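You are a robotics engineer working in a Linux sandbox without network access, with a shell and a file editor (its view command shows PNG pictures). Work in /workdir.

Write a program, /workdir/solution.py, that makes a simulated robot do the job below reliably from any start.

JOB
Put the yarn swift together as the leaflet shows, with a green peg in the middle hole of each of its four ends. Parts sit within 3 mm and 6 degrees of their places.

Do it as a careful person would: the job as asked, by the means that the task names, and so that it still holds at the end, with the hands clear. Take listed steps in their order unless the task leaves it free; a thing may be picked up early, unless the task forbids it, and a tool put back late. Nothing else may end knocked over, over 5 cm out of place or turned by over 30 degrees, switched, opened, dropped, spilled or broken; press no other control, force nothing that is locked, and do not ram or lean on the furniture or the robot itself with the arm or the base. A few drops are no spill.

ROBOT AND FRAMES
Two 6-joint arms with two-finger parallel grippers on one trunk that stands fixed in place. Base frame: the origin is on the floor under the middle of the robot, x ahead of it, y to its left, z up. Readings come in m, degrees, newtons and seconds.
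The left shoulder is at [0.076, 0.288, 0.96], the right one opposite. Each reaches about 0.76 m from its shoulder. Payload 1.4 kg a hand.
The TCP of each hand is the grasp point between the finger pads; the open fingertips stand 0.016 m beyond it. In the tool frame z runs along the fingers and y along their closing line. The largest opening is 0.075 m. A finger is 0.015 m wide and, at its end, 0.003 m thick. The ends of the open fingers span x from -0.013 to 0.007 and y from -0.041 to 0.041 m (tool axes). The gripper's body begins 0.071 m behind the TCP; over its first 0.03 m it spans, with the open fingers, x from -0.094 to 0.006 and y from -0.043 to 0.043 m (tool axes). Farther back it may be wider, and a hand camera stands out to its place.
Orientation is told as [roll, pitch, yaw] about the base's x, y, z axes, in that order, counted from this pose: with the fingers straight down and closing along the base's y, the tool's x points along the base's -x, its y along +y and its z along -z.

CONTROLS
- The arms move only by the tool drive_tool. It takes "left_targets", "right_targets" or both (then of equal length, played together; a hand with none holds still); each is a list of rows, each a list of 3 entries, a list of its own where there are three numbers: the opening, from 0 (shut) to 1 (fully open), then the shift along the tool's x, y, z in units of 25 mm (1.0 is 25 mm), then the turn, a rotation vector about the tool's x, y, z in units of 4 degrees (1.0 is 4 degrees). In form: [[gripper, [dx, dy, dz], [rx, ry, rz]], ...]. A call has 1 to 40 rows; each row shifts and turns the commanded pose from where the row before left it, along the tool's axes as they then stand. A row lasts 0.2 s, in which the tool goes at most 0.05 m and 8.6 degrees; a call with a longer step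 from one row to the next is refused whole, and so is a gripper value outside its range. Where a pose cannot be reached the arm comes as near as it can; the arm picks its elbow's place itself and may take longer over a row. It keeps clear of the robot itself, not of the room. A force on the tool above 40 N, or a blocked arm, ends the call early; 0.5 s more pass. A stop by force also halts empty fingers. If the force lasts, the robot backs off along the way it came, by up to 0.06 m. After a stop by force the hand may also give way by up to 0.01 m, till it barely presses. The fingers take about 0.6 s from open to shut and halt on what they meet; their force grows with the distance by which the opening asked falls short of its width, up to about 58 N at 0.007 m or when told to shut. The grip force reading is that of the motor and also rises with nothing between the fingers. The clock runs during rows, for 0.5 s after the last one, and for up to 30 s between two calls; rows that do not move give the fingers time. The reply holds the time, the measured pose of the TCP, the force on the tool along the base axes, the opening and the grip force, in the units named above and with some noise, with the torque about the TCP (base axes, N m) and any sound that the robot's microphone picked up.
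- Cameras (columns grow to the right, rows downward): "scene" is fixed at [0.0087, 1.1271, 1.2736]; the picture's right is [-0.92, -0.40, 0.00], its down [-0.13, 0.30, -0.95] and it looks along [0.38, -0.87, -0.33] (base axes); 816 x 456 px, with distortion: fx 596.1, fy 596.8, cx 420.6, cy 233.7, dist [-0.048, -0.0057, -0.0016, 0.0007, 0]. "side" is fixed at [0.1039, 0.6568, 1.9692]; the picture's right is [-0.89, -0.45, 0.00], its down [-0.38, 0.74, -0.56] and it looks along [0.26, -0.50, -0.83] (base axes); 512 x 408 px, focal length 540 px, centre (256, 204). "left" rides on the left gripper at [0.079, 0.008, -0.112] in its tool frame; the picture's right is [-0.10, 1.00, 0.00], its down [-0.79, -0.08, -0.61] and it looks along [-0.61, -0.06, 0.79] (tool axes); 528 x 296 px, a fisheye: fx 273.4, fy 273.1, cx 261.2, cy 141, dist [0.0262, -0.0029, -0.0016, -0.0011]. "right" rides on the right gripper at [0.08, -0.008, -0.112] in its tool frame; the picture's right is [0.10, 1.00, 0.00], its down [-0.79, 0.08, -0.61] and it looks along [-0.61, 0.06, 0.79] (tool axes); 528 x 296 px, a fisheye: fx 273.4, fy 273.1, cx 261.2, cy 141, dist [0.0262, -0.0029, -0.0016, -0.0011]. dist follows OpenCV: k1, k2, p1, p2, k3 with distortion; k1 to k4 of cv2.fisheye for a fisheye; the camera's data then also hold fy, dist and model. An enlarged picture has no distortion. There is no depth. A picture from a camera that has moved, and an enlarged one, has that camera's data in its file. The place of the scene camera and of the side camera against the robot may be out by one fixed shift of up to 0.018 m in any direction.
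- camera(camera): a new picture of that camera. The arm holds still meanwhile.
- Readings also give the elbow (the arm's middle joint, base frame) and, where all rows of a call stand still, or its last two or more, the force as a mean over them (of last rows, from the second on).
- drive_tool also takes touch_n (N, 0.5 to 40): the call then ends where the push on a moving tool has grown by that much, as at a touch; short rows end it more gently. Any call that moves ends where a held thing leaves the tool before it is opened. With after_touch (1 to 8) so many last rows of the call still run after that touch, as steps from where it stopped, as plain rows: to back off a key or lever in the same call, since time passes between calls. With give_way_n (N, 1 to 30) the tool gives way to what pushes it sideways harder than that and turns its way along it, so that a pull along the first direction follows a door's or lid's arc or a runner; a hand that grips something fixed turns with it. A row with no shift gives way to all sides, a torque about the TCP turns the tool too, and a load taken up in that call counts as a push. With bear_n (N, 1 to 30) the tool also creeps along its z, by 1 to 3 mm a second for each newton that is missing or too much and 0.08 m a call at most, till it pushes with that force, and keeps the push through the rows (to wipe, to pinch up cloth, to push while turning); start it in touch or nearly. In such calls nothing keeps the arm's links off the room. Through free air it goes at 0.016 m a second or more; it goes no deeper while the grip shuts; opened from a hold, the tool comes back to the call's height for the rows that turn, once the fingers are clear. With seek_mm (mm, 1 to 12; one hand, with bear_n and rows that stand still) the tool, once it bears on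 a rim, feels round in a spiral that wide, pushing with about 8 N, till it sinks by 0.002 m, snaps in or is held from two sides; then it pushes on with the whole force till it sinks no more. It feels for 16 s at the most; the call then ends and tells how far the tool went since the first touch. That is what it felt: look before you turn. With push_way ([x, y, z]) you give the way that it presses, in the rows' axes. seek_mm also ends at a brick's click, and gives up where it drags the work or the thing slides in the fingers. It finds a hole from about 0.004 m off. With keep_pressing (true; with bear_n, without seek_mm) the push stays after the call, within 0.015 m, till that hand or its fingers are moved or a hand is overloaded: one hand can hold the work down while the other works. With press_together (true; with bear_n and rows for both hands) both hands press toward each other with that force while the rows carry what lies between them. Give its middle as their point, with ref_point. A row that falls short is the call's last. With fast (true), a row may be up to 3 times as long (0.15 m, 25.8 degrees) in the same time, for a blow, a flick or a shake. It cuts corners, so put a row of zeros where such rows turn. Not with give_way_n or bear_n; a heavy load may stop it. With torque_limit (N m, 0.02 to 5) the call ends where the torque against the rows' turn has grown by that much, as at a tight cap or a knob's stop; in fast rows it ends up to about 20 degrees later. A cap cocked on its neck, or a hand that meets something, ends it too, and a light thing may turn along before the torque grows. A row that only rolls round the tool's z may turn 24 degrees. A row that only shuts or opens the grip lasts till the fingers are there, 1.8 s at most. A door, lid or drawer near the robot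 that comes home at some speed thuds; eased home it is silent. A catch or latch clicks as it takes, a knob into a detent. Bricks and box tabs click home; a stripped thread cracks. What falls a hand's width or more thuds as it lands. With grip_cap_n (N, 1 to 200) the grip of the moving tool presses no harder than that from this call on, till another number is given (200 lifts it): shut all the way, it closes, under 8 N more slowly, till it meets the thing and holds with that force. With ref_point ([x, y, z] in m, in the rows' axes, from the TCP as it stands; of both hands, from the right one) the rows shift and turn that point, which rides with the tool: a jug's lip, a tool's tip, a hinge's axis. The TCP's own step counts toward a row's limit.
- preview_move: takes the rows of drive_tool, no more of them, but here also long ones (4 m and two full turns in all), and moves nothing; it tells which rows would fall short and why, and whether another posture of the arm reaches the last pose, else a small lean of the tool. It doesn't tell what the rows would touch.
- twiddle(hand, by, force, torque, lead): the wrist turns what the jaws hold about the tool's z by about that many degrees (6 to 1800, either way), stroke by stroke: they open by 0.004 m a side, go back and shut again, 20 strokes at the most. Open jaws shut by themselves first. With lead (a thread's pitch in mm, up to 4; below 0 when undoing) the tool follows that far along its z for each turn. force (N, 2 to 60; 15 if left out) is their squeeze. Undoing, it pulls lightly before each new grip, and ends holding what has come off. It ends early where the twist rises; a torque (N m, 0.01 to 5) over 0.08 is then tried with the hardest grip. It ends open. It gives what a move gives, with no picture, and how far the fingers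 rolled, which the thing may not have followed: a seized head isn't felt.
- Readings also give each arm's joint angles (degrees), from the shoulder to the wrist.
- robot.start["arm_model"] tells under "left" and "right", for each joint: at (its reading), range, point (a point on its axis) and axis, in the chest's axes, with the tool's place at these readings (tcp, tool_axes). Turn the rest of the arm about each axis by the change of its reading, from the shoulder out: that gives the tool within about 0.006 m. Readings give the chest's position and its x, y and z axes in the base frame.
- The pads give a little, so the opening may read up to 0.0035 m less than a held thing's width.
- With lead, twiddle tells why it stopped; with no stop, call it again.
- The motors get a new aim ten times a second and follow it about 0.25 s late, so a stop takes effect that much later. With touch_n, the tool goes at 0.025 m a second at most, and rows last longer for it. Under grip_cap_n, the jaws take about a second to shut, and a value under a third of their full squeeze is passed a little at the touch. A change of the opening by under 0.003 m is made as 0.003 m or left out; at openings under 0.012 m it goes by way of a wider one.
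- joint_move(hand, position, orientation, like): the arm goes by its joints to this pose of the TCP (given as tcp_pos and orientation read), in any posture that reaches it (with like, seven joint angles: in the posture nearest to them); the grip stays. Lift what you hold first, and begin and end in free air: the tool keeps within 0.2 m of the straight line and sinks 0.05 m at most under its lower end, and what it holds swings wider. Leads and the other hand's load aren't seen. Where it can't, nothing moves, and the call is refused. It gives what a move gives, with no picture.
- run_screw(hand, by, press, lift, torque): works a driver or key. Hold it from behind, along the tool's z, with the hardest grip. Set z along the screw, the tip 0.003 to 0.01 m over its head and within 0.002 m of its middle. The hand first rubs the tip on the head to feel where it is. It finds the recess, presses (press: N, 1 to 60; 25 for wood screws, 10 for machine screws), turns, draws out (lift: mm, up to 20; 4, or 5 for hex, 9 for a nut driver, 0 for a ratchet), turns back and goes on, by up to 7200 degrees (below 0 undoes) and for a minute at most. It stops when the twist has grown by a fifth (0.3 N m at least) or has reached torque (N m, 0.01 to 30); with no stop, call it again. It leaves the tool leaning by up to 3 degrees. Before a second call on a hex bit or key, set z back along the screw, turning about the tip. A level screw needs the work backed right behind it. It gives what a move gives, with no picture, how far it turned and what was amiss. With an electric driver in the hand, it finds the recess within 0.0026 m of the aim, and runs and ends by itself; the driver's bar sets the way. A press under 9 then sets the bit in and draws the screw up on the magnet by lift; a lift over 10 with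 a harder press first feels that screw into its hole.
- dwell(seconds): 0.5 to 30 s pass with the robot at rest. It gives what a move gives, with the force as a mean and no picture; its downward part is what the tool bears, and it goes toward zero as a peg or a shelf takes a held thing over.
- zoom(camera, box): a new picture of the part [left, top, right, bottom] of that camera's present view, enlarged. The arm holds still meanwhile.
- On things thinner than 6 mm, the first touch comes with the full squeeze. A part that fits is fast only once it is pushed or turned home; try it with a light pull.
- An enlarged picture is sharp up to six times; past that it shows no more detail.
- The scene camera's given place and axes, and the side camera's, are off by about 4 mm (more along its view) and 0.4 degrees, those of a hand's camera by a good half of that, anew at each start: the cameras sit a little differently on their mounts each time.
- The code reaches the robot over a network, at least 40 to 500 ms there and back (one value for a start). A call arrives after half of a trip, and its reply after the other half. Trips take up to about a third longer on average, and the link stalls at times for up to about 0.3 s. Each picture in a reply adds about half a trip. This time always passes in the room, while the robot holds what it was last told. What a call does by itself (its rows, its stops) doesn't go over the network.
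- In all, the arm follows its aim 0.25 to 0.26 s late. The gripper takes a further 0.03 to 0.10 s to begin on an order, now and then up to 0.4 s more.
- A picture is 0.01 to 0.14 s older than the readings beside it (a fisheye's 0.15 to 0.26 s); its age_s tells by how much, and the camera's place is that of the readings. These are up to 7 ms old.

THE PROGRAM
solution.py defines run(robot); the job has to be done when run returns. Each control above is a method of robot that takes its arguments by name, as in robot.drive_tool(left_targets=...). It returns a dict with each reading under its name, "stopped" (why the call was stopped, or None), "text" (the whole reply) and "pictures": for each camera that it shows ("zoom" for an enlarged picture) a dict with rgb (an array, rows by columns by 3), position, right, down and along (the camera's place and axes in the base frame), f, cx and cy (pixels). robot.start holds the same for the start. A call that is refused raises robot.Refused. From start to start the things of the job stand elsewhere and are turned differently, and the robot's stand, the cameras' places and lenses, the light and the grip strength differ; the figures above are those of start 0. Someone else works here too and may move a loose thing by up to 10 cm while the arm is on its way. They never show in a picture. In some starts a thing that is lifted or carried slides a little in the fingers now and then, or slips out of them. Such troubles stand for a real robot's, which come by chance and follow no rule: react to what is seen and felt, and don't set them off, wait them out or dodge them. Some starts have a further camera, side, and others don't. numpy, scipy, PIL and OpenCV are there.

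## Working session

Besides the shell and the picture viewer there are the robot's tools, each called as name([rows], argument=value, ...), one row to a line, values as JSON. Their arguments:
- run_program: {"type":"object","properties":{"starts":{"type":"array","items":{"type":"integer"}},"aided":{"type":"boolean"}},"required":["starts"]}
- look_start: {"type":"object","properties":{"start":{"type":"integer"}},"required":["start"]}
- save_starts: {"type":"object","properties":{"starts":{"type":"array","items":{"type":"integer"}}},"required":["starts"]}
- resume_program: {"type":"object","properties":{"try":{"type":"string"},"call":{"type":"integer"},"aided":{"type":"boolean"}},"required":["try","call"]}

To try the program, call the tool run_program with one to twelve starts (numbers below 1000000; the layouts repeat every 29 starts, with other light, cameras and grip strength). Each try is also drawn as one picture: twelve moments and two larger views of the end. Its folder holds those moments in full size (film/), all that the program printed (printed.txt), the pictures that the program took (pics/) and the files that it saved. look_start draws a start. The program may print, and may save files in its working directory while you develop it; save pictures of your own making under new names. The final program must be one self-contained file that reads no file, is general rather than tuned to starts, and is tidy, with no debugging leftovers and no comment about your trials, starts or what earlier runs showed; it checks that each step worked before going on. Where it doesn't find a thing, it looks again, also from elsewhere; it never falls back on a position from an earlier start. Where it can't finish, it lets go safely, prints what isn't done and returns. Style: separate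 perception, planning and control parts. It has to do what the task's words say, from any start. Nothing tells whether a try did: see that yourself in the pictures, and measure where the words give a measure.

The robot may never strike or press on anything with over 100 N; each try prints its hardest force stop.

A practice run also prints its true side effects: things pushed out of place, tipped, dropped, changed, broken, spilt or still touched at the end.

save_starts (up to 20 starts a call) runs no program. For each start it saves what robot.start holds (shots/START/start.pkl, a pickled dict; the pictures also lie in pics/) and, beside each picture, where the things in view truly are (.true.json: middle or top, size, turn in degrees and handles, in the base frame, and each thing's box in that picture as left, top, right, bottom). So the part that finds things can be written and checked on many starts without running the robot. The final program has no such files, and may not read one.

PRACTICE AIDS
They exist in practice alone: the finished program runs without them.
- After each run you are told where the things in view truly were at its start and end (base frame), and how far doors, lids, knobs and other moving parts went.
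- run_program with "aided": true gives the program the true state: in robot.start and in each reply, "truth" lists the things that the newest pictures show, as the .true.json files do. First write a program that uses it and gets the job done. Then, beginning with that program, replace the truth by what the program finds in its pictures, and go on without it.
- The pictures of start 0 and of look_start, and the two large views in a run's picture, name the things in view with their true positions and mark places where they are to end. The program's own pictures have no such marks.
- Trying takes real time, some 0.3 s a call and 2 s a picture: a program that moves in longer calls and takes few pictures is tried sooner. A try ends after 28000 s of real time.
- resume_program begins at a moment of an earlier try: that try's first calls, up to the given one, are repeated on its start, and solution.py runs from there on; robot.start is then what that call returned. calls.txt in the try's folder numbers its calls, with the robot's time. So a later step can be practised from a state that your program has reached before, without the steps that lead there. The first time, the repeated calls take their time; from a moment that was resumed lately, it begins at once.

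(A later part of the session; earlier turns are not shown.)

```bash
cd /workdir; ls; wc -l src/*.py; ls runs | tail -15
```

```text
bak
build.sh
dev
pics
runs
shots
solution.py
src
start0
summ.py
   433 src/a_geometry.py
   811 src/b_perception.py
   327 src/c_planning.py
   147 src/d_control.py
   705 src/e_job.py
  2423 total
054_start123
054_start87
054_start92
055_start124
055_start125
055_start126
055_start127
055_start128
055_start129
055_start130
055_start131
055_start132
055_start133
055_start134
055_start145
```

```bash
cd /workdir; cat src/c_planning.py
```

```text
# ======================================================================================
# Planning
# ======================================================================================

SIDES = {"left": 1, "right": -1}
PEG_HOLE = HOLE_OFFSETS[1]
DISC_SEAT = (BAR_HEIGHT + DISC_HEIGHT) / 2
ARM_SEAT = BAR_HEIGHT + DISC_HEIGHT
CLASH = 100.0           # the cost from which on a plan may touch something on its way
FITTING_ROOM = 10.0     # the margin that an arm needs to move finely
SHIFTING_COST = 15.0    # what it takes to be worth moving the base before building on it


@dataclass
class Grip:
    """A way to hold a part."""
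    tool: np.ndarray    # the tool's pose in the part's frame
    width: float
    opening: float      # of the fingers on the way to the part and away from it
    depth: float        # how far the fingertips reach down past the part's top
    spins: tuple        # the turns about its axis that leave the part the same
    cost: float
    fine: bool = True   # whether the part can be fitted in this grip, and not only be shifted


@dataclass
class Transfer:
    """How one hand takes a part, turned by spin about its axis, and sets it down again."""
    arm: ArmModel
    grip: Grip
    spin: float
    seat_spin: float
    cost: float


@dataclass
class Drag:
    """How one hand draws a part over the table with its shut fingertips."""
    arm: ArmModel
    tool: np.ndarray    # the tool's pose, from the part's place along the room's axes
    way: np.ndarray


def on_fingertips(tool):
    """The tool's pose, shifted so that the lowest corner of the fingertips is at the origin."""
    z, rear, front, _ = FINGER_SECTIONS[0]
    return shift(*-min(carry(tool, [(rear, 0, z), (front, 0, z)]), key=lambda corner: corner[2])) @ tool


def grip_at(x, tip_height, tilt):
    """The tool pose whose lowest fingertip corner is at this height."""
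    return shift(x, 0, tip_height + on_fingertips(pointing(tilt))[2, 3]) @ pointing(tilt)


def grips_for(shape):
    """The grips that suit a part."""
    around = tuple(range(0, 360, 15))
    if shape is DISC:
        return [Grip(grip_at(-0.012 * np.sin(np.radians(tilt)) - 0.002, -0.0035, tilt), 2 * DISC_RADIUS, 0.066,
                     0.01, around, (tilt / 12)**2, fine=tilt < 30) for tilt in (5, 15, 22, 28, 35, 42, 47)]
    if shape is SEATED_PEG:
        return [Grip(grip_at(0.0, PEG_LENGTH - depth, tilt), 2 * PEG_RADIUS, 0.04, depth, around,
                     ((tilt - 15) / 10)**2 + 100 * (0.05 - depth))
                for tilt in (10, 20, 28, 35, 42) for depth in (0.05, 0.03)]
    if shape is PEG:    # lying; fingers that lean toward the tenon can stand it up
        return [Grip(inverse(LYING) @ grip_at(0.065, -0.0055, tilt), 2 * PEG_RADIUS, 0.036, 0.014,
                     tuple(range(0, 360, 10)), abs(tilt + 32) / 10, fine=tilt < -20)
                for tilt in (-32, -25, -10, 5, 20, 35)]
    return [Grip(grip_at(-offset, -0.0045, tilt), BAR_WIDTH, 0.052, 0.014, (0, 180),
                 ((tilt - 15) / 9)**2 + 700 * (offset - 0.048))
            for tilt in (5, 15, 25, 35) for offset in (0.048, 0.065)]


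def reach_cost(margin, room=0.0):
    return np.where(margin > 2, np.maximum(38 - margin, 0)**2 / 30 + CLASH * (margin < room), np.inf)


def crowding_cost(tool, opening, things):
    """The cost of having the hand close to things; beyond CLASH if it would touch them."""
    fingers, body = (carry(tool, points) for points in gripper_points(opening))
    boards, others = ([item for item in things if (item.shape is BOARD) == flat] for flat in (True, False))
    floor = min(fingers[:, 2].min() - TABLE, nearest_gap(fingers, boards), body[:, 2].min() - TABLE, nearest_gap(body, boards))
    gap = min(nearest_gap(fingers, others), nearest_gap(body, others) - 0.005, 10 * floor)
    return 2000 * max(0.0, 0.012 - gap) if gap > 0 else CLASH - 5000 * gap


def crossing_cost(side, tool):
    """The cost of reaching over toward the other arm where that one rests; beyond CLASH if they would meet."""
    other = next(other for other in SIDES if other != side)
    across = SIDES[other] * tool[1, 3]
    if across < 0.1:
        return 0.0
    gap = balls_gap(arm_balls(side, np.array([tool, raised(tool, 0.1)])), arm_balls(other, rest_pose(other)[None]))
    return 100 * (across - 0.1) + CLASH * (gap < 0.02)


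def spin_costs(arm, poses, grip, room):
    """For each spin, what it costs the arm to have the tool at a part in all these poses; and the first tool pose."""
    tools = np.array([[pose @ turn("z", spin) @ grip.tool for spin in grip.spins] for pose in poses])
    costs = reach_cost(np.minimum(arm.margin(tools), arm.margin(raised(tools, 0.05))).min(axis=0), room)
    costs = costs + 0.02 * abs(arm.read_joints(tools[0])[0][:, 5])
    costs[tools[0, :, 2, 3] - abs(tools[0, :, 2, 1]) * grip.opening < TABLE] = np.inf
    return costs, tools[0]


def best_spin(arm, poses, grip, things, room=0.0):
    """The cheapest way to have the tool at a part in the first pose, and go on to the others: cost and spin."""
    costs, tools = spin_costs(arm, poses, grip, room)
    best = (np.inf, 0.0)
    for k in np.argsort(costs):
        if costs[k] < best[0]:
            cost = costs[k] + crowding_cost(tools[k], grip.opening, things) + crossing_cost(arm.side, tools[k])
            best = min(best, (cost, grip.spins[k]))
    return best


def ways_to_take(arms, item, things, fitting=True):
    """The beginnings of transfers: for each hand and grip, the easiest way to take the item."""
    takes = []
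    for arm, grip in itertools.product(arms, [grip for grip in grips_for(item.shape) if grip.fine or not fitting]):
        cost, spin = best_spin(arm, [item.pose], grip, things)
        takes.append(Transfer(arm, grip, spin, spin, cost + grip.cost))
    return takes


def plan_transfer(takes, seats, things, fitting=True):
    """The easiest way to end one of these transfers at the first seat and go on to the others, or None."""
    best, limit = None, 2 * CLASH
    for take in takes:
        if take.cost < limit and (take.grip.fine or not fitting):
            cost, spin = best_spin(take.arm, seats, take.grip, things, FITTING_ROOM * fitting)
            if take.cost + cost < limit:
                best = replace(take, seat_spin=spin, cost=take.cost + cost)
                limit = best.cost
    return best


def stances(arm, seat, grip, things, heights):
    """The easy ways to have the tool at a seated peg: cost, spin, and the room the arm takes at these heights over it."""
    return [(cost + crowding_cost(tool, grip.opening, things), spin,
             arm_balls(arm.side, np.array([raised(tool, height) for height in heights])))
            for spin, cost, tool in zip(grip.spins, *spin_costs(arm, [seat], grip, FITTING_ROOM)) if cost < CLASH]


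def plan_steadied(arms, takes, seat, handle, things):
    """The easiest way to end one of these transfers at a seat while the other hand holds the handle, a seated peg.

    Returns the transfer, whose cost includes that of the hold, and the hold; or None.
    """
    best, limit = None, CLASH
    for worker, helper in itertools.permutations(arms):
        puts = [(replace(take, seat_spin=spin, cost=take.cost + cost), balls)
                for take in takes if take.arm is worker and take.grip.fine and take.cost < CLASH
                for cost, spin, balls in stances(worker, seat, take.grip, things, (0.0, 0.06, 0.12))]
        holds = [(Transfer(helper, grip, spin, spin, 0.5 * (cost + grip.cost)), balls)
                 for grip in grips_for(SEATED_PEG) if puts
                 for cost, spin, balls in stances(helper, handle.pose, grip, things, (0.0, 0.09))]
        for (put, its_balls), (hold, other_balls) in itertools.product(puts, holds):
            if put.cost + hold.cost < limit:
                gap = balls_gap(its_balls, other_balls)
                cost = put.cost + hold.cost + 1000 * max(0.0, 0.04 - gap)
                if gap > 0.012 and cost < limit:
                    best, limit = (replace(put, cost=cost), hold), cost
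    return best


def plan_pegs(arms, scene, pegs, seats):
    """The order in which these pegs best go to the seats, of which the first and the last two share an arm.

    The first two pegs go into different arms, so that each can be held while its arm gets the other one;
    the first is also held while the second goes in.
    """
    @functools.cache
    def cost(seat, filled):
        peg, seated = scene.things[pegs[len(filled)]], {k: Item(SEATED_PEG, seats[k]) for k in filled}
        handle = seated.pop(seat ^ 1 if seat ^ 1 in filled else min(filled, default=None), None)
        things = scene.besides(*pegs[:len(filled) + 1]) + list(seated.values())
        takes = ways_to_take(arms, peg, things)
        if handle:
            plans = plan_steadied(arms, takes, seats[seat], handle, things)
            return plans[0].cost if plans else 3 * CLASH
        transfer = plan_transfer(takes, [seats[seat]], things)
        return transfer.cost if transfer else 3 * CLASH

    return min((order for order in itertools.permutations(range(4)) if order[0] ^ 1 != order[1]),
               key=lambda order: sum(cost(seat, frozenset(order[:k])) for k, seat in enumerate(order)))


def table_points(scene, inset, step):
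    """Points that are surely well on the table: those within the span of the two boards."""
    rim = np.concatenate([carry(board.pose, board.shape.edges["point"]) for board in scene.boards()])
    span = cv2.convexHull(rim[:, :2].astype(np.float32))
    return [(x, y) for x in np.arange(0.3, 0.66, step) for y in np.arange(-0.27, 0.28, step)
            if cv2.pointPolygonTest(span, (x, y), True) > inset]


def plan_relay(arms, scene, name, takes, seats):
    """A place from which the part can be taken for fitting, and the one of the transfers that gets it there; or None."""
    item, things = scene.things[name], scene.besides(name)
    points = item.shape.edges["point"][::3]
    middle = shift(*np.mean(item.shape.bounds(), axis=0))
    attitude = (LYING if item.shape.colour == GREEN else np.eye(4)) @ inverse(middle)
    yaws, rest = range(0, 360, 360 if item.shape is DISC else 45), TABLE - carry(attitude, points)[:, 2].min()
    places = [level(x, y, rest, yaw) @ attitude for x, y in table_points(scene, 0.05, 0.04) for yaw in yaws]
    places = [place for place in places if nearest_gap(carry(place, points) * (1, 1, 0) + (TABLE + 0.003) * UP, things) > 0.02]
    if item.shape is PEG and lean_of(item.pose) > 86:
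        places += [swayed((item.pose @ middle)[:3, 3], np.radians([0, 0, 0, 0, 0, yaw])) @ item.pose for yaw in yaws[1:]]
    onward = [plan_transfer(ways_to_take(arms, replace(item, pose=place), things), seats, things) for place in places]
    best = (2 * CLASH, None)
    for cost, k in sorted((plan.cost, k) for k, plan in enumerate(onward) if plan and plan.cost < CLASH):
        transfer = cost < best[0] and plan_transfer(takes, [places[k]], things, fitting=False)
        if transfer and cost + transfer.cost < best[0]:
            best = cost + transfer.cost, (places[k], transfer)
    return best[1]


def plan_drag(arms, scene, name):
    """How to draw a flat part that is too far off for a grip nearer to an arm, or None."""
    item, things = scene.things[name], scene.besides(name)
    arm = min(arms, key=lambda arm: np.linalg.norm(item.place - ARM_ROOT[arm.side]))
    away = (item.place - ARM_ROOT[arm.side]) * (1, 1, 0)
    bearing = np.degrees(np.arctan2(away[1], away[0]))
    rim = carry(raised(item.pose, 0.002), item.shape.edges["point"][::3])
    ways = []
    for aside in (0, 20, -20, 40, -40, 60, -60):
        steps = -np.arange(0.005, 0.13, 0.005)[:, None] * turn("z", bearing + aside)[:3, 0]
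        ways += list(itertools.takewhile(lambda way: nearest_gap(rim + way, things) > 0.002, steps))[2:][::-3]

    def cost(tool, way):
        tools = [shift(*item.place + share * way) @ tool for share in (0, 1)]
        return sum(reach_cost(arm.margin(raised(pose, 0.02))) + crowding_cost(pose, 0.0, things) for pose in tools)

    for way in sorted(ways, key=lambda way: np.linalg.norm(away + way) + 0.1 * np.linalg.norm(way)):
        touch = shift(*0.012 * unit(way)) @ level(0, 0, rim[:, 2].max() - 0.002 - item.place[2], bearing)
        tool = min((touch @ on_fingertips(pointing(tilt) @ turn("z", spin))
                    for tilt in range(40, 70, 4) for spin in (-90, -75, -60, 60, 75, 90)), key=lambda tool: cost(tool, way))
        if cost(tool, way) < CLASH:
            return Drag(arm, tool, way)
    return None


def footprint():
    """Points around the crossed feet."""
    bar = np.array([(x, y * BAR_WIDTH, 0) for x in np.linspace(-0.5, 0.5, 13) * FOOT_LENGTH for y in (-0.5, 0.5)])
    return np.r_[bar, carry(turn("z", 90), bar)]


def site_costs(sites, bar_arm, peg_arm, boards, loose):
    """What it would cost to build the swift with its base at each of these poses."""
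    def cheapest(arm, seats, shape, spins):
        margins = [(arm.margin(raised(seats @ turn("z", spin) @ grip.tool, 0.04)), grip.cost)
                   for grip in grips_for(shape) for spin in spins]
        return np.min([np.minimum(reach_cost(margin), CLASH - margin) + cost for margin, cost in margins], axis=0)

    costs = sum(2 * cheapest(bar_arm, sites @ level(0, 0, ARM_SEAT, yaw), FOOT, (0, 180)) for yaw in (0, 90))
    for yaw in range(0, 360, 90):
        holes = (sites @ turn("z", yaw) @ shift(PEG_HOLE, 0, ARM_SEAT + BAR_HEIGHT / 2))[:, :3, 3]
        away = holes - ARM_ROOT[peg_arm.side]
        seats = np.tile(np.eye(4), (len(sites), 1, 1))
        seats[:, :3, 3] = holes
        seats[:, :3, :3] = Rotation.from_rotvec(np.outer(np.arctan2(away[:, 1], away[:, 0]), UP)).as_matrix()
        costs = costs + cheapest(peg_arm, seats, SEATED_PEG, (0,))
    feet = (footprint() @ sites[:, :3, :3].transpose(0, 2, 1) + sites[:, None, :3, 3]).reshape(-1, 3)
    gaps = [np.ones(len(feet))]
    for item in boards + loose:
        feet[:, 2] = item.place[2] - 0.002 * (item.shape is BOARD)
        gaps.append(item.shape.distance(carry(inverse(item.pose), feet)) - 0.02 * (item.shape is DISC))
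    gap = np.min(gaps, axis=0).reshape(len(sites), -1).min(axis=1)
    return costs + np.where(gap > 0.012, 1000 * np.maximum(0.03 - gap, 0), np.inf)


def plan_site(arms, scene):
    """Where to bring the base, between the boards, so that it suits both arms; None if it may stay."""
    base, boards = scene.things["base"], scene.boards()
    loose = [item for item in scene.besides("base", *BOARDS) if not item.held]
    bar_arm, peg_arm = sorted(arms, key=lambda arm: -SIDES[arm.side] * scene.things["lower arm"].place[1])
    sites = np.array([level(x, y, TABLE + BAR_HEIGHT / 2, yaw) for yaw in range(0, 180, 15)
                      for x, y in table_points(scene, carry(turn("z", yaw), footprint())[:, 0].max() - 0.005, 0.015)])
    costs = site_costs(np.r_[base.pose[None], sites], bar_arm, peg_arm, boards, loose)
    outside = np.linalg.norm(sites[:, :3, 3] - base.place, axis=1).min() > 0.02
    best, takes = (costs[0] + CLASH * outside, None), ways_to_take(arms, base, scene.besides("base"))
    for k in np.argsort(costs[1:])[:40]:
        if costs[k + 1] + SHIFTING_COST < best[0]:
            transfer = plan_transfer(takes, [sites[k]], scene.besides("base"))
            if transfer:
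                best = min(best, (costs[k + 1] + SHIFTING_COST + 0.2 * transfer.cost, k), key=lambda pair: pair[0])
    return None if best[1] is None else sites[best[1]]


def rest_pose(side):
    return level(0.24, 0.34 * SIDES[side], TABLE + 0.28) @ pointing(10)


def overview(arm, point, swing=0.0):
    """A tool pose from which the hand's camera has the surroundings of the point in clear view."""
    away = np.subtract(point[:2], ARM_ROOT[arm.side][:2])
    target = level(*point[:2], TABLE + 0.04, np.degrees(np.arctan2(away[1], away[0])) + swing)
    poses = np.array([target @ pointing(tilt) @ turn("y", -sight) @ shift(z=-distance) @ turn("y", sight)
                      @ shift(*-CAMERA_PLACE) for distance in (0.45, 0.4, 0.35) for sight in (17, 11)
                      for tilt in (25, 20, 30, 15, 10, 38)])
    poses = poses[poses[:, 2, 3] > TABLE + 0.19]
    return poses[np.argmax(np.minimum(arm.margin(poses), 11))]


def blend(side, start, end, shares):
    """Poses on the straight line between two, turning as the joints would."""
    first, last = joints_of(side, np.array([start, end]))[0]
    poses = [forward(side, first + share * (last - first)) for share in shares]
    return [rigid(pose[:3, :3], start[:3, 3] + share * (end - start)[:3, 3]) for pose, share in zip(poses, shares)]


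def plan_route(arm, start, goal, opening, load, things):
    """Waypoints to the goal: straight if the way is free, else as little higher as needed."""
    points = np.concatenate([*gripper_points(opening), load])

    def gap(poses):
        return nearest_gap(np.concatenate([carry(pose, points) for pose in poses]), things)

    needed = min(0.018, 0.9 * gap([start]), 0.9 * gap([goal]))
    for lift in np.arange(0.0, 0.2, 0.02):
        height = min(start[2, 3], goal[2, 3]) + lift
        first, last = (raised(pose, max(0.0, height - pose[2, 3])) for pose in (start, goal))
        if gap(blend(arm.side, first, last, np.linspace(0, 1, 25))) >= needed:
            break
    return [first, last, goal]
```

```bash
cd /workdir; cat src/d_control.py
```

```text
# ======================================================================================
# Control
# ======================================================================================

ROW_SHIFT, ROW_TURN, ROWS_PER_CALL = 0.025, 4.0, 40
SOFT_GRIP, FULL_GRIP = 3, 200
LARGEST_LAG = spread(20, 25, 4, 4)
WIDE_VIEW = np.radians([-41, -31, 41, 31])


class Mishap(Exception):
    """A step went wrong in a way that calls for a fresh look and another go."""


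class SwiftLost(Mishap):
    """The swift is not where it was last seen."""


class Hand:
    """One arm with its gripper and camera; all poses are true ones, as far as they are known."""

    def __init__(self, robot, side):
        self.robot, self.side, self.arm = robot, side, ArmModel(side)
        self._note(robot.start)
        shot = robot.start["pictures"][side]
        self.focal, self.centre, self.size = shot["f"], (shot["cx"], shot["cy"]), shot["rgb"].shape[1::-1]
        self.mount = self.told_mount = inverse(self.read) @ camera_pose(shot)
        self.aim, self.order = self.read, min(1.0, self.opening / FULL_OPENING)
        self.lag, self.trail, self.gains = np.zeros(6), np.zeros(6), None

    def _note(self, reply):
        angles = reply[f"{self.side}_orientation"]
        self.read = rigid(Rotation.from_euler("xyz", angles, degrees=True).as_matrix() @ FINGERS_DOWN,
                          reply[f"{self.side}_tcp_pos"])
        self.opening = reply[f"{self.side}_gripper_width"]

    @property
    def pose(self):
        return self.arm.true_pose(self.read)

    def _drive(self, aims, **options):
        """Sends the commanded pose through the aims; returns whether the arm could reach them all."""
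        aims = [self.aim, *aims, aims[-1]]
        steps = [untwist(inverse(first) @ second) for first, second in zip(aims, aims[1:])]
        rows = [[self.order, (step[:3] / ROW_SHIFT).tolist(), (np.degrees(step[3:]) / ROW_TURN).tolist()]
                for step in steps]
        for step in np.diff(joints_of(self.side, np.array(aims))[0], axis=0):
            self.trail = np.clip(self.trail + step, -JOINT_PLAY, JOINT_PLAY)
        reached = True
        for first in range(0, len(rows), ROWS_PER_CALL):
            reply = self.robot.drive_tool(**{f"{self.side}_targets": rows[first:first + ROWS_PER_CALL]}, **options)
            self._note(reply)
            if reply["stopped"]:
                self.aim = self.read
                raise Mishap(f"the {self.side} hand was stopped ({reply['stopped']})")
            reached &= "out of reach" not in reply["text"]
        reached &= np.all(abs(sway_between(self.read, aims[-1])) < LARGEST_LAG)
        self.aim = aims[-1] if reached else self.read
        return reached

    def _glide(self, waypoints, pace):
        """Rows' aims through the waypoints, easing in and out of each leg.

        The arm strays from its readings where the joints' errors change quickly, so it goes slowly there.
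        """
        aims, start, shares = [], self.aim, np.linspace(0, 1, 9)
        for end in waypoints:
            poses = blend(self.side, start, end, shares)
            joints, errors = joints_of(self.side, np.array(poses))[0], [self.arm.joint_errors(pose) for pose in poses]
            steps = np.c_[np.array([apart(*pair) for pair in zip(poses, poses[1:])]) / (pace, 4),
                          np.diff(joints, axis=0) / 4.5, np.diff(errors, axis=0) / 0.6]
            rows = np.r_[0, np.cumsum(abs(steps).max(axis=1))]
            count = int(np.ceil(rows[-1] - 0.01))
            eased = rows[-1] * (1 - np.cos(np.pi * np.arange(1, count) / max(count, 1))) / 2
            aims += blend(self.side, start, end, np.interp(eased, rows, shares)) + [end] * (count > 0)
            start = end
        return aims or [start]

    def move(self, *waypoints, pace=0.025):
        """Goes through free air; returns whether it has come near the last waypoint."""
        for path in (waypoints, waypoints[-1:]):
            if self._drive(self._glide([self.arm.read_pose(pose) for pose in path], pace)):
                break
        return apart(self.pose, waypoints[-1])[0] < 0.03

    def nudge(self, goal, pace=0.008, touching=False):
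        """Goes to a pose nearby, making up for the arm's sag and for the play of joints that turn back."""
        start = joints_of(self.side, self.aim)[0] - self.trail
        if not touching:
            self.lag = sway_between(self.read, forward(self.side, start))
        goal = self.arm.read_pose(goal)
        end = joints_of(self.side, swayed(goal[:3, 3], self.lag) @ goal)[0]
        trail = np.where(abs(end - start) > JOINT_PLAY / 4, np.sign(end - start) * JOINT_PLAY, self.trail)
        self._drive(self._glide([forward(self.side, joints + trail) for joints in (start, end)], pace))

    def give(self, point):
        """The motion by which the soft arm yields to one newton that pushes up at the point."""
        joints, tip = joints_of(self.side, self.read)[0], self.pose[:3, 3]
        slopes = np.array([sway_between(self.read, forward(self.side, joints + 0.01 * step)) for step in np.eye(6)])
        slopes /= np.radians(0.01)
        return slopes.T @ (slopes @ np.r_[UP, np.cross(point - tip, UP)] / JOINT_STIFFNESS)

    def press(self, point, force):
        """Pushes straight down at the point with about this force, and lets up again."""
        low = swayed(self.aim[:3, 3], -force * self.give(point)) @ self.aim
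        self._drive(blend(self.side, self.aim, low, [0.2, 0.4, 0.6, 0.8, 1, 1, 1, 0.6, 0.3, 0]))

    def stir(self, radius):
        """Circles sideways about the present aim, to free a part that rests on a rim."""
        angles = np.radians(np.arange(0, 481, 40))
        self._drive([shift(radius * np.cos(angle), radius * np.sin(angle)) @ self.aim for angle in angles] + [self.aim])

    def set_opening(self, opening):
        self.order = opening / FULL_OPENING
        self._drive([self.aim] * 3)

    def shut_softly(self):
        """Closes the fingers slowly until they touch, and only then squeezes."""
        self.order = 0.0
        for force in (SOFT_GRIP, FULL_GRIP):
            self._drive([self.aim], grip_cap_n=force)

    def wait(self, seconds):
        self._note(self.robot.dwell(seconds=seconds))

    def view_of(self, points):
        """The angles, left, top, right and bottom, within which the camera sees the points."""
        local = carry(inverse(self.pose @ self.mount), points)
        angles = unit(local[:, :2]) * np.arctan2(np.hypot(local[:, 0], local[:, 1]), local[:, 2])[:, None]
        return np.r_[angles.min(axis=0) - 0.05, angles.max(axis=0) + 0.05]

    def picture(self, reckoning, view):
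        box = np.clip(view * self.focal + np.tile(self.centre, 2), 0, np.tile(self.size, 2))
        shot = self.robot.zoom(camera=self.side, box=[int(edge) for edge in box])["pictures"]["zoom"]
        self.read = camera_pose(shot) @ inverse(self.told_mount)
        picture = Picture(shot, self.mount, *reckoning.expect(self.arm, self.read), self.opening, self.gains)
        self.gains = picture.gains
        return picture

    def recentre(self, offset):
        """Takes in that the camera shows the middle of the jaws this far along the tool's y."""
        self.mount = shift(y=-offset) @ self.mount
        self.arm.errors[self.arm.TOOL] += (0, 1000 * offset, 0)
```

```bash
cd /workdir; sed -n 1,360p src/e_job.py
```

```text
SURVEY_POINTS = [(0.45, 0.3), (0.45, 0.03), (0.58, 0.32), (0.72, 0.4), (0.6, 0.05), (0.36, 0.28), (0.33, 0.03)]


class Unfinished(Exception):
    """The job cannot be taken any further."""


@dataclass
class Load:
    """What the working hand holds."""
    name: str
    plan: Transfer
    pose: np.ndarray    # in the tool frame
    origin: np.ndarray  # where it was taken from
    slopes: dict = field(default_factory=dict)  # of the swift's arms, as this hand saw them before it touched them


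class Workplace:
    """The two hands, what they know of the table, and their ways of moving and looking about."""

    def __init__(self, robot):
        self.hands = {side: Hand(robot, side) for side in SIDES}
        self.arms = [hand.arm for hand in self.hands.values()]
        self.scene = Scene()
        self.reckoning = Reckoning(self.arms, self.scene)
        self.hand = None    # the hand at work
        self.load = None

    def travel(self, goal):
        hand, load, points = self.hand, self.load, np.zeros((0, 3))
        if load:
            points = carry(load.pose, self.scene.things[load.name].shape.edges["point"][::3])
        obstacles = self.scene.obstacles(load and load.name)
        return hand.move(*plan_route(hand.arm, hand.pose, goal, hand.opening, points, obstacles))

    def park(self):
        if self.hand:
            self.travel(rest_pose(self.hand.side))
        self.hand = None

    def use(self, side):
        if self.hand is not self.hands[side]:
            self.park()
            self.hand = self.hands[side]
        return self.hand

    def look(self, view=WIDE_VIEW, unsure=(), missing=(), swift_lost=False, far=False):
        """Takes a picture, updates the scene and the arms' models; returns the names seen.

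        Unless it looks far, it leaves out distant things that were once seen from nearer.
        """
        scene, hand, load = self.scene, self.hand, self.load
        picture = hand.picture(self.reckoning, view)
        if load:
            shape = scene.things[load.name].shape
            doubt = spread((0.4, 1), 0.5, (0.7, 1.5), 0.7 if shape.boxes else 0.01)
            scene.things[load.name] = Item(shape, picture.tool @ load.pose, doubt, True, inverse(load.pose)[:3, 3])
        sighting = Sighting(picture, scene)
        if swift_lost:
            sighting.find_swift()
        new = [name for name in missing if sighting.discover(name)]
        scene.things.update(sighting.items)
        limit = FARTHEST_VIEW if far else NEAR_VIEW
        near = [name for name, item in scene.things.items() if name not in BOARDS and not item.held
                and picture.remoteness(item.place) < max(limit, 1.2 * item.remoteness)]
        if scene.built and np.hypot(*(hand.pose - scene.swift)[:2, 3]) < ARM_LENGTH / 2:
            near += scene.built
        guesses = {name: scene.expected(name) for name in scene.things if name in new + near or load and name == load.name}
        for name in unsure:
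            guess = scene.expected(name)
            guesses[name] = replace(guess, spread=spread(3, 3, 3, 3 if guess.shape.boxes else 0.01))
        for name in [*new, *unsure]:
            if name not in scene.built:
                self.reckoning.forget(name)
        sighting.recognise(guesses, unsure)
        self.reckoning.learn(hand.arm, hand.read, sighting.picture.tool, sighting.items, guesses)
        motion = hand.pose @ inverse(sighting.picture.tool)
        scene.update({name: item.moved(motion) for name, item in sighting.items.items()}, unsure)
        if load and load.name in sighting.items:
            load.pose = inverse(hand.pose) @ scene.things[load.name].pose
        return set(sighting.items)

    def missing(self):
        return [name for name in SHAPES if name not in self.scene.things]

    def survey(self, least=0):
        """Looks the table over with both hands until every thing is found."""
        views = itertools.product((0, 35, -35), SURVEY_POINTS, ("right", "left"))
        for count, (swing, (x, y), side) in enumerate(views):
            if count >= least and not self.missing():
                return
            hand = self.use(side)
            self.travel(overview(hand.arm, (x, y * SIDES[side]), swing))
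            self.look(missing=self.missing(), far=True)
        raise Unfinished("could not find the " + ", ".join(self.missing()))

    def lose(self, name, place):
        self.scene.built.pop(name, None)
        self.scene.things.pop(name)
        self.scene.lost[name] = place

    def search(self, name):
        """Looks for a thing that is no longer where it was: nearby first, then all over."""
        place = self.scene.lost[name]
        hand = self.use(min(SIDES, key=lambda side: np.linalg.norm(place - ARM_ROOT[side])))
        for swing in (0, 40, -40):
            self.travel(overview(hand.arm, place, swing))
            if name in self.look(missing=[name], far=True):
                return
        self.survey()

    def views_of_swift(self, unsure=()):
        """Looks at the swift from side after side, even if it was shifted or its arms have spun; yields the names seen."""
        scene = self.scene
        wanted = [name for name in (*FEET, *ARMS) if name in scene.built and name not in unsure]
        for swing in (0, 35, -35, 65, -65):
            self.travel(overview(self.hand.arm, scene.swift[:3, 3], swing))
            for swift_lost in (False, True):
                before = scene.swift, scene.spin
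                seen = self.look(unsure=unsure, swift_lost=swift_lost, far=True)
                if wanted[-1] in seen and len(seen & set(wanted)) >= min(2, len(wanted)):
                    yield seen
                    break
                scene.swift, scene.spin = before
                scene.arrange(scene.built)

    def search_swift(self):
        if not any(self.views_of_swift()):
            raise Unfinished("could not find the swift")


# ======================================================================================
# The job
# ======================================================================================

@dataclass(eq=False)
class Step:
    """A part and where it belongs."""
    name: str
    place: np.ndarray   # the part's final pose, in the frame of its host
    host: str           # the part that it goes into; None for the swift's axis or the table
    gate: float         # its height over that place where it meets the pin or the hole
    handles: tuple = ()     # the steps whose pegs the other hand can hold the arms by; first that of the same arm


@dataclass
class Misfit:
    """How a part stands to its seat."""
    height: float
    miss: np.ndarray    # of its leading end from the seat's axis, along the room's x and y
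    lean: float
    twist: float

    @classmethod
    def of(cls, item, seat):
        local = inverse(seat) @ item.pose
        end = carry(local, (0, 0, -TENON_LENGTH * (item.shape is PEG))) * (1, 1, 0)
        return cls(local[2, 3], (seat[:3, :3] @ end)[:2], lean_of(local),
                   abs(wrap(yaw_of(local), 180)) if item.shape.boxes else 0.0)


class Builder(Workplace):
    """Takes the parts one by one and fits them."""

    def __init__(self, robot):
        super().__init__(robot)
        self.helper = None  # while the other hand steadies the swift: that hand, its load and the load's step

    def seat(self, step):
        """The part's place on its host as that was last seen."""
        return (self.scene.things[step.host].pose if step.host else self.scene.swift) @ step.place

    @staticmethod
    def hosts(step):
        """The parts that show where the seat is."""
        return {step.host} if step.host else set(FEET)

    def level_seat(self, step, turned=0.0):
        """The part's place with the swift at rest, and its arms turned on by this much."""
        swift = self.scene.swift
        rest = self.scene.place_of(step.host) if step.host else swift
        return swift @ turn("z", turned) @ inverse(swift) @ rest @ step.place

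    def seats(self, step):
        """Where the hand has to bring the part: a peg also turns the arms back square."""
        return [self.level_seat(step, turned) for turned in (0.0, -self.scene.spin)[:1 + (step.name in PEGS)]]

    def steadied(self, step, takes):
        """How a peg can be fitted while the arms are held by another one: the transfer, its step and its hold; or None."""
        scene = self.scene
        for handle in step.handles:
            plans = handle.name in scene.built and plan_steadied(
                self.arms, takes, self.level_seat(step), scene.things[handle.name], scene.besides(step.name, handle.name))
            if plans:
                return plans[0], handle, plans[1]
        return None

    def tool_at(self, seat, height):
        """The tool pose that holds the load this high over the seat."""
        return raised(seat, height) @ turn("z", self.load.plan.seat_spin) @ inverse(self.load.pose)

    # ---- taking and letting go

    def spot_again(self, name):
        """Makes sure that a thing is still where the hand is going."""
        if name not in self.look():
            self.hand.move(raised(self.hand.pose, 0.03))
            if name in self.scene.built:
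                raise SwiftLost("the swift is not where it was")
            self.lose(name, self.scene.things[name].place)
            raise Mishap(f"the {name} is not where it was")

    def reach_for(self, name, plan, exactly):
        """Brings the open fingers round the part, looking before every step."""
        hand, grip, things = self.use(plan.arm.side), plan.grip, self.scene.things
        self.scene.reorient(name, plan.spin)
        clear, lined_up = grip.depth + 0.012, False
        hand.set_opening(grip.opening)
        self.travel(raised(things[name].pose @ grip.tool, clear + 0.04))
        for count in range(16):
            if lined_up:
                self.look()     # from this low the part may be hard to make out
            else:
                self.spot_again(name)
            grasp = things[name].pose @ grip.tool
            off = (hand.pose - grasp)[:3, 3]
            aside, angle = np.hypot(*off[:2]), apart(hand.pose, grasp)[1]
            centred = abs(off @ grasp[:3, 1]) < 0.0007 and abs(hand.pose - grasp)[2, 1] < np.radians(0.8)
            if np.linalg.norm(off) < 0.0018 + 0.0002 * count and angle < 2 + 0.1 * count:
                if centred or not exactly or count > 9:
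                    return
            if aside > 0.015 and off[2] < clear - 0.005:
                hand.nudge(raised(hand.pose, clear - off[2]))
            lined_up = off[2] < clear + 0.01 and aside < 0.0045 and angle < 4
            hand.nudge(raised(grasp, 0.0 if lined_up else clear))
        raise Mishap(f"the hand did not get to the {name}")

    def take(self, step, plan):
        """Grips a part, and lifts it unless it is on the pin or in its hole already."""
        name, scene, started = step.name, self.scene, self.is_started(step)
        self.reach_for(name, plan, exactly=started)
        hand, item = self.hand, scene.things[name]
        if started and not item.shape.boxes:
            plan = replace(plan, seat_spin=yaw_of(inverse(self.seat(step)) @ item.pose))
        if started:
            hand.shut_softly()
        else:
            hand.set_opening(0.0)
        if abs(hand.opening - plan.grip.width) > 0.005:
            hand.set_opening(plan.grip.opening)
            raise Mishap(f"the fingers did not close on the {name}")
        load = self.load = Load(name, plan, inverse(hand.pose) @ item.pose, item.pose, scene.slopes())
        scene.built.pop(name, None)
        if item.shape is SEATED_PEG:
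            scene.things[name] = replace(item, shape=PEG)
            if item.place[2] < TABLE + SOCKET_TOP + 0.005:
                scene.sockets.append(Item(SOCKET, item.pose))
        if not started:
            hand.move(raised(hand.pose, 0.04), pace=0.008)
        if name in self.watch_load():
            offset = carry(load.pose, plan.grip.tool[:3, 3])[1]
            hand.recentre(offset)
            load.pose = shift(y=-offset) @ load.pose

    def holds(self):
        return self.hand.opening > self.load.plan.grip.width - 0.008

    def watch_load(self, view=WIDE_VIEW):
        """Looks at the held part and what is around it; returns the names seen."""
        if not self.holds():
            raise Mishap(f"the {self.load.name} has slipped out")
        return self.look(view)

    def let_go(self):
        hand, name, grip, things = self.hand, self.load.name, self.load.plan.grip, self.scene.things
        shape, pose = things[name].shape, hand.pose @ self.load.pose
        things[name] = Item(SEATED_PEG if shape is PEG and lean_of(pose) < 45 else shape, pose)
        self.load = None
        hand.set_opening(grip.opening)
        hand.move(raised(hand.pose, grip.depth + 0.04), pace=0.012)

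    def leave_in_place(self, step):
        self.let_go()
        self.scene.built[step.name] = self.scene.built.get(step.host, np.eye(4)) @ step.place

    def put_back(self):
        self.load.plan = replace(self.load.plan, seat_spin=0.0)
        self.set_down(self.load.origin)

    def set_down(self, place):
        """Sets the held part on the table, lets go of it and sees where it has come to rest."""
        name = self.load.name
        self.travel(self.tool_at(place, 0.03))
        for _ in range(6):
            self.watch_load()
            height = self.scene.things[name].place[2] - place[2, 3]
            if height < 0.0015:
                break
            self.hand.nudge(self.tool_at(place, 0.004 if height > 0.015 else -0.002))
        self.let_go()
        if name not in self.look(unsure=[name]):
            self.lose(name, place[:3, 3])

    def drag(self, name, plan):
        """Draws a flat part nearer with the shut fingertips."""
        hand, things = self.use(plan.arm.side), self.scene.things

        def touch(height):
            return shift(*things[name].place + height * UP) @ plan.tool

        hand.set_opening(0.0)
        self.travel(touch(0.06))
        for height in (0.02, 0.006, 0.005):
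            self.look()
            hand.nudge(touch(height))
        hand.nudge(touch(-0.007))
        hand.nudge(shift(*plan.way) @ touch(-0.007), touching=True)
        hand.move(raised(hand.pose, 0.05), pace=0.012)
        hand.set_opening(FULL_OPENING)
        self.lose(name, things[name].place + plan.way)

    def fetch(self, step):
        """Takes a part for fitting or, if it lies badly for that, brings it to lie better."""
        name, scene, seats, started = step.name, self.scene, self.seats(step), self.is_started(step)
        scene.settle(name)
        takes = ways_to_take(self.arms, scene.things[name], scene.besides(name), fitting=False)
        plans = not started and self.steadied(step, takes)
        plan = plans[0] if plans else plan_transfer(takes, seats, scene.besides(name))
        if not started and (not plan or plan.cost > CLASH):
            if scene.things[name].remoteness > NEAR_VIEW and name not in scene.lost:
                return self.lose(name, scene.things[name].place)    # so that it is looked at from nearer
            relay = plan_relay(self.arms, scene, name, takes, seats)
            if relay:
                self.take(step, relay[1])
                return self.set_down(relay[0])
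        if plan:
            return self.take(step, plan)
        drag = plan_drag(self.arms, scene, name)
        if not drag:
            raise Unfinished(f"the {name} is out of reach")
        self.drag(name, drag)

    # ---- fitting

    def measure(self, step, close=True):
        """The held part's misfit, from one picture that shows both the part and its seat."""
        view = WIDE_VIEW
        if close and step.name in PEGS:
            around = carry(self.seat(step), corners((-0.04, -0.04, 0), (0.04, 0.04, 0)))
            view = self.hand.view_of(np.r_[around, carry(self.hand.pose @ self.load.pose, [(0, 0, PEG_LENGTH + 0.005)])])
        for view in (view, WIDE_VIEW):
            seen = self.watch_load(view)
            if step.name in seen and seen & self.hosts(step):
                return Misfit.of(self.scene.things[step.name], self.seat(step))
        if step.name in seen:
            raise SwiftLost("the swift is not where it was")
        raise Mishap(f"the {step.name} cannot be made out between the fingers")

    def carry_over(self, step):
        """Brings the held peg over its place, higher than the seated ones."""
```

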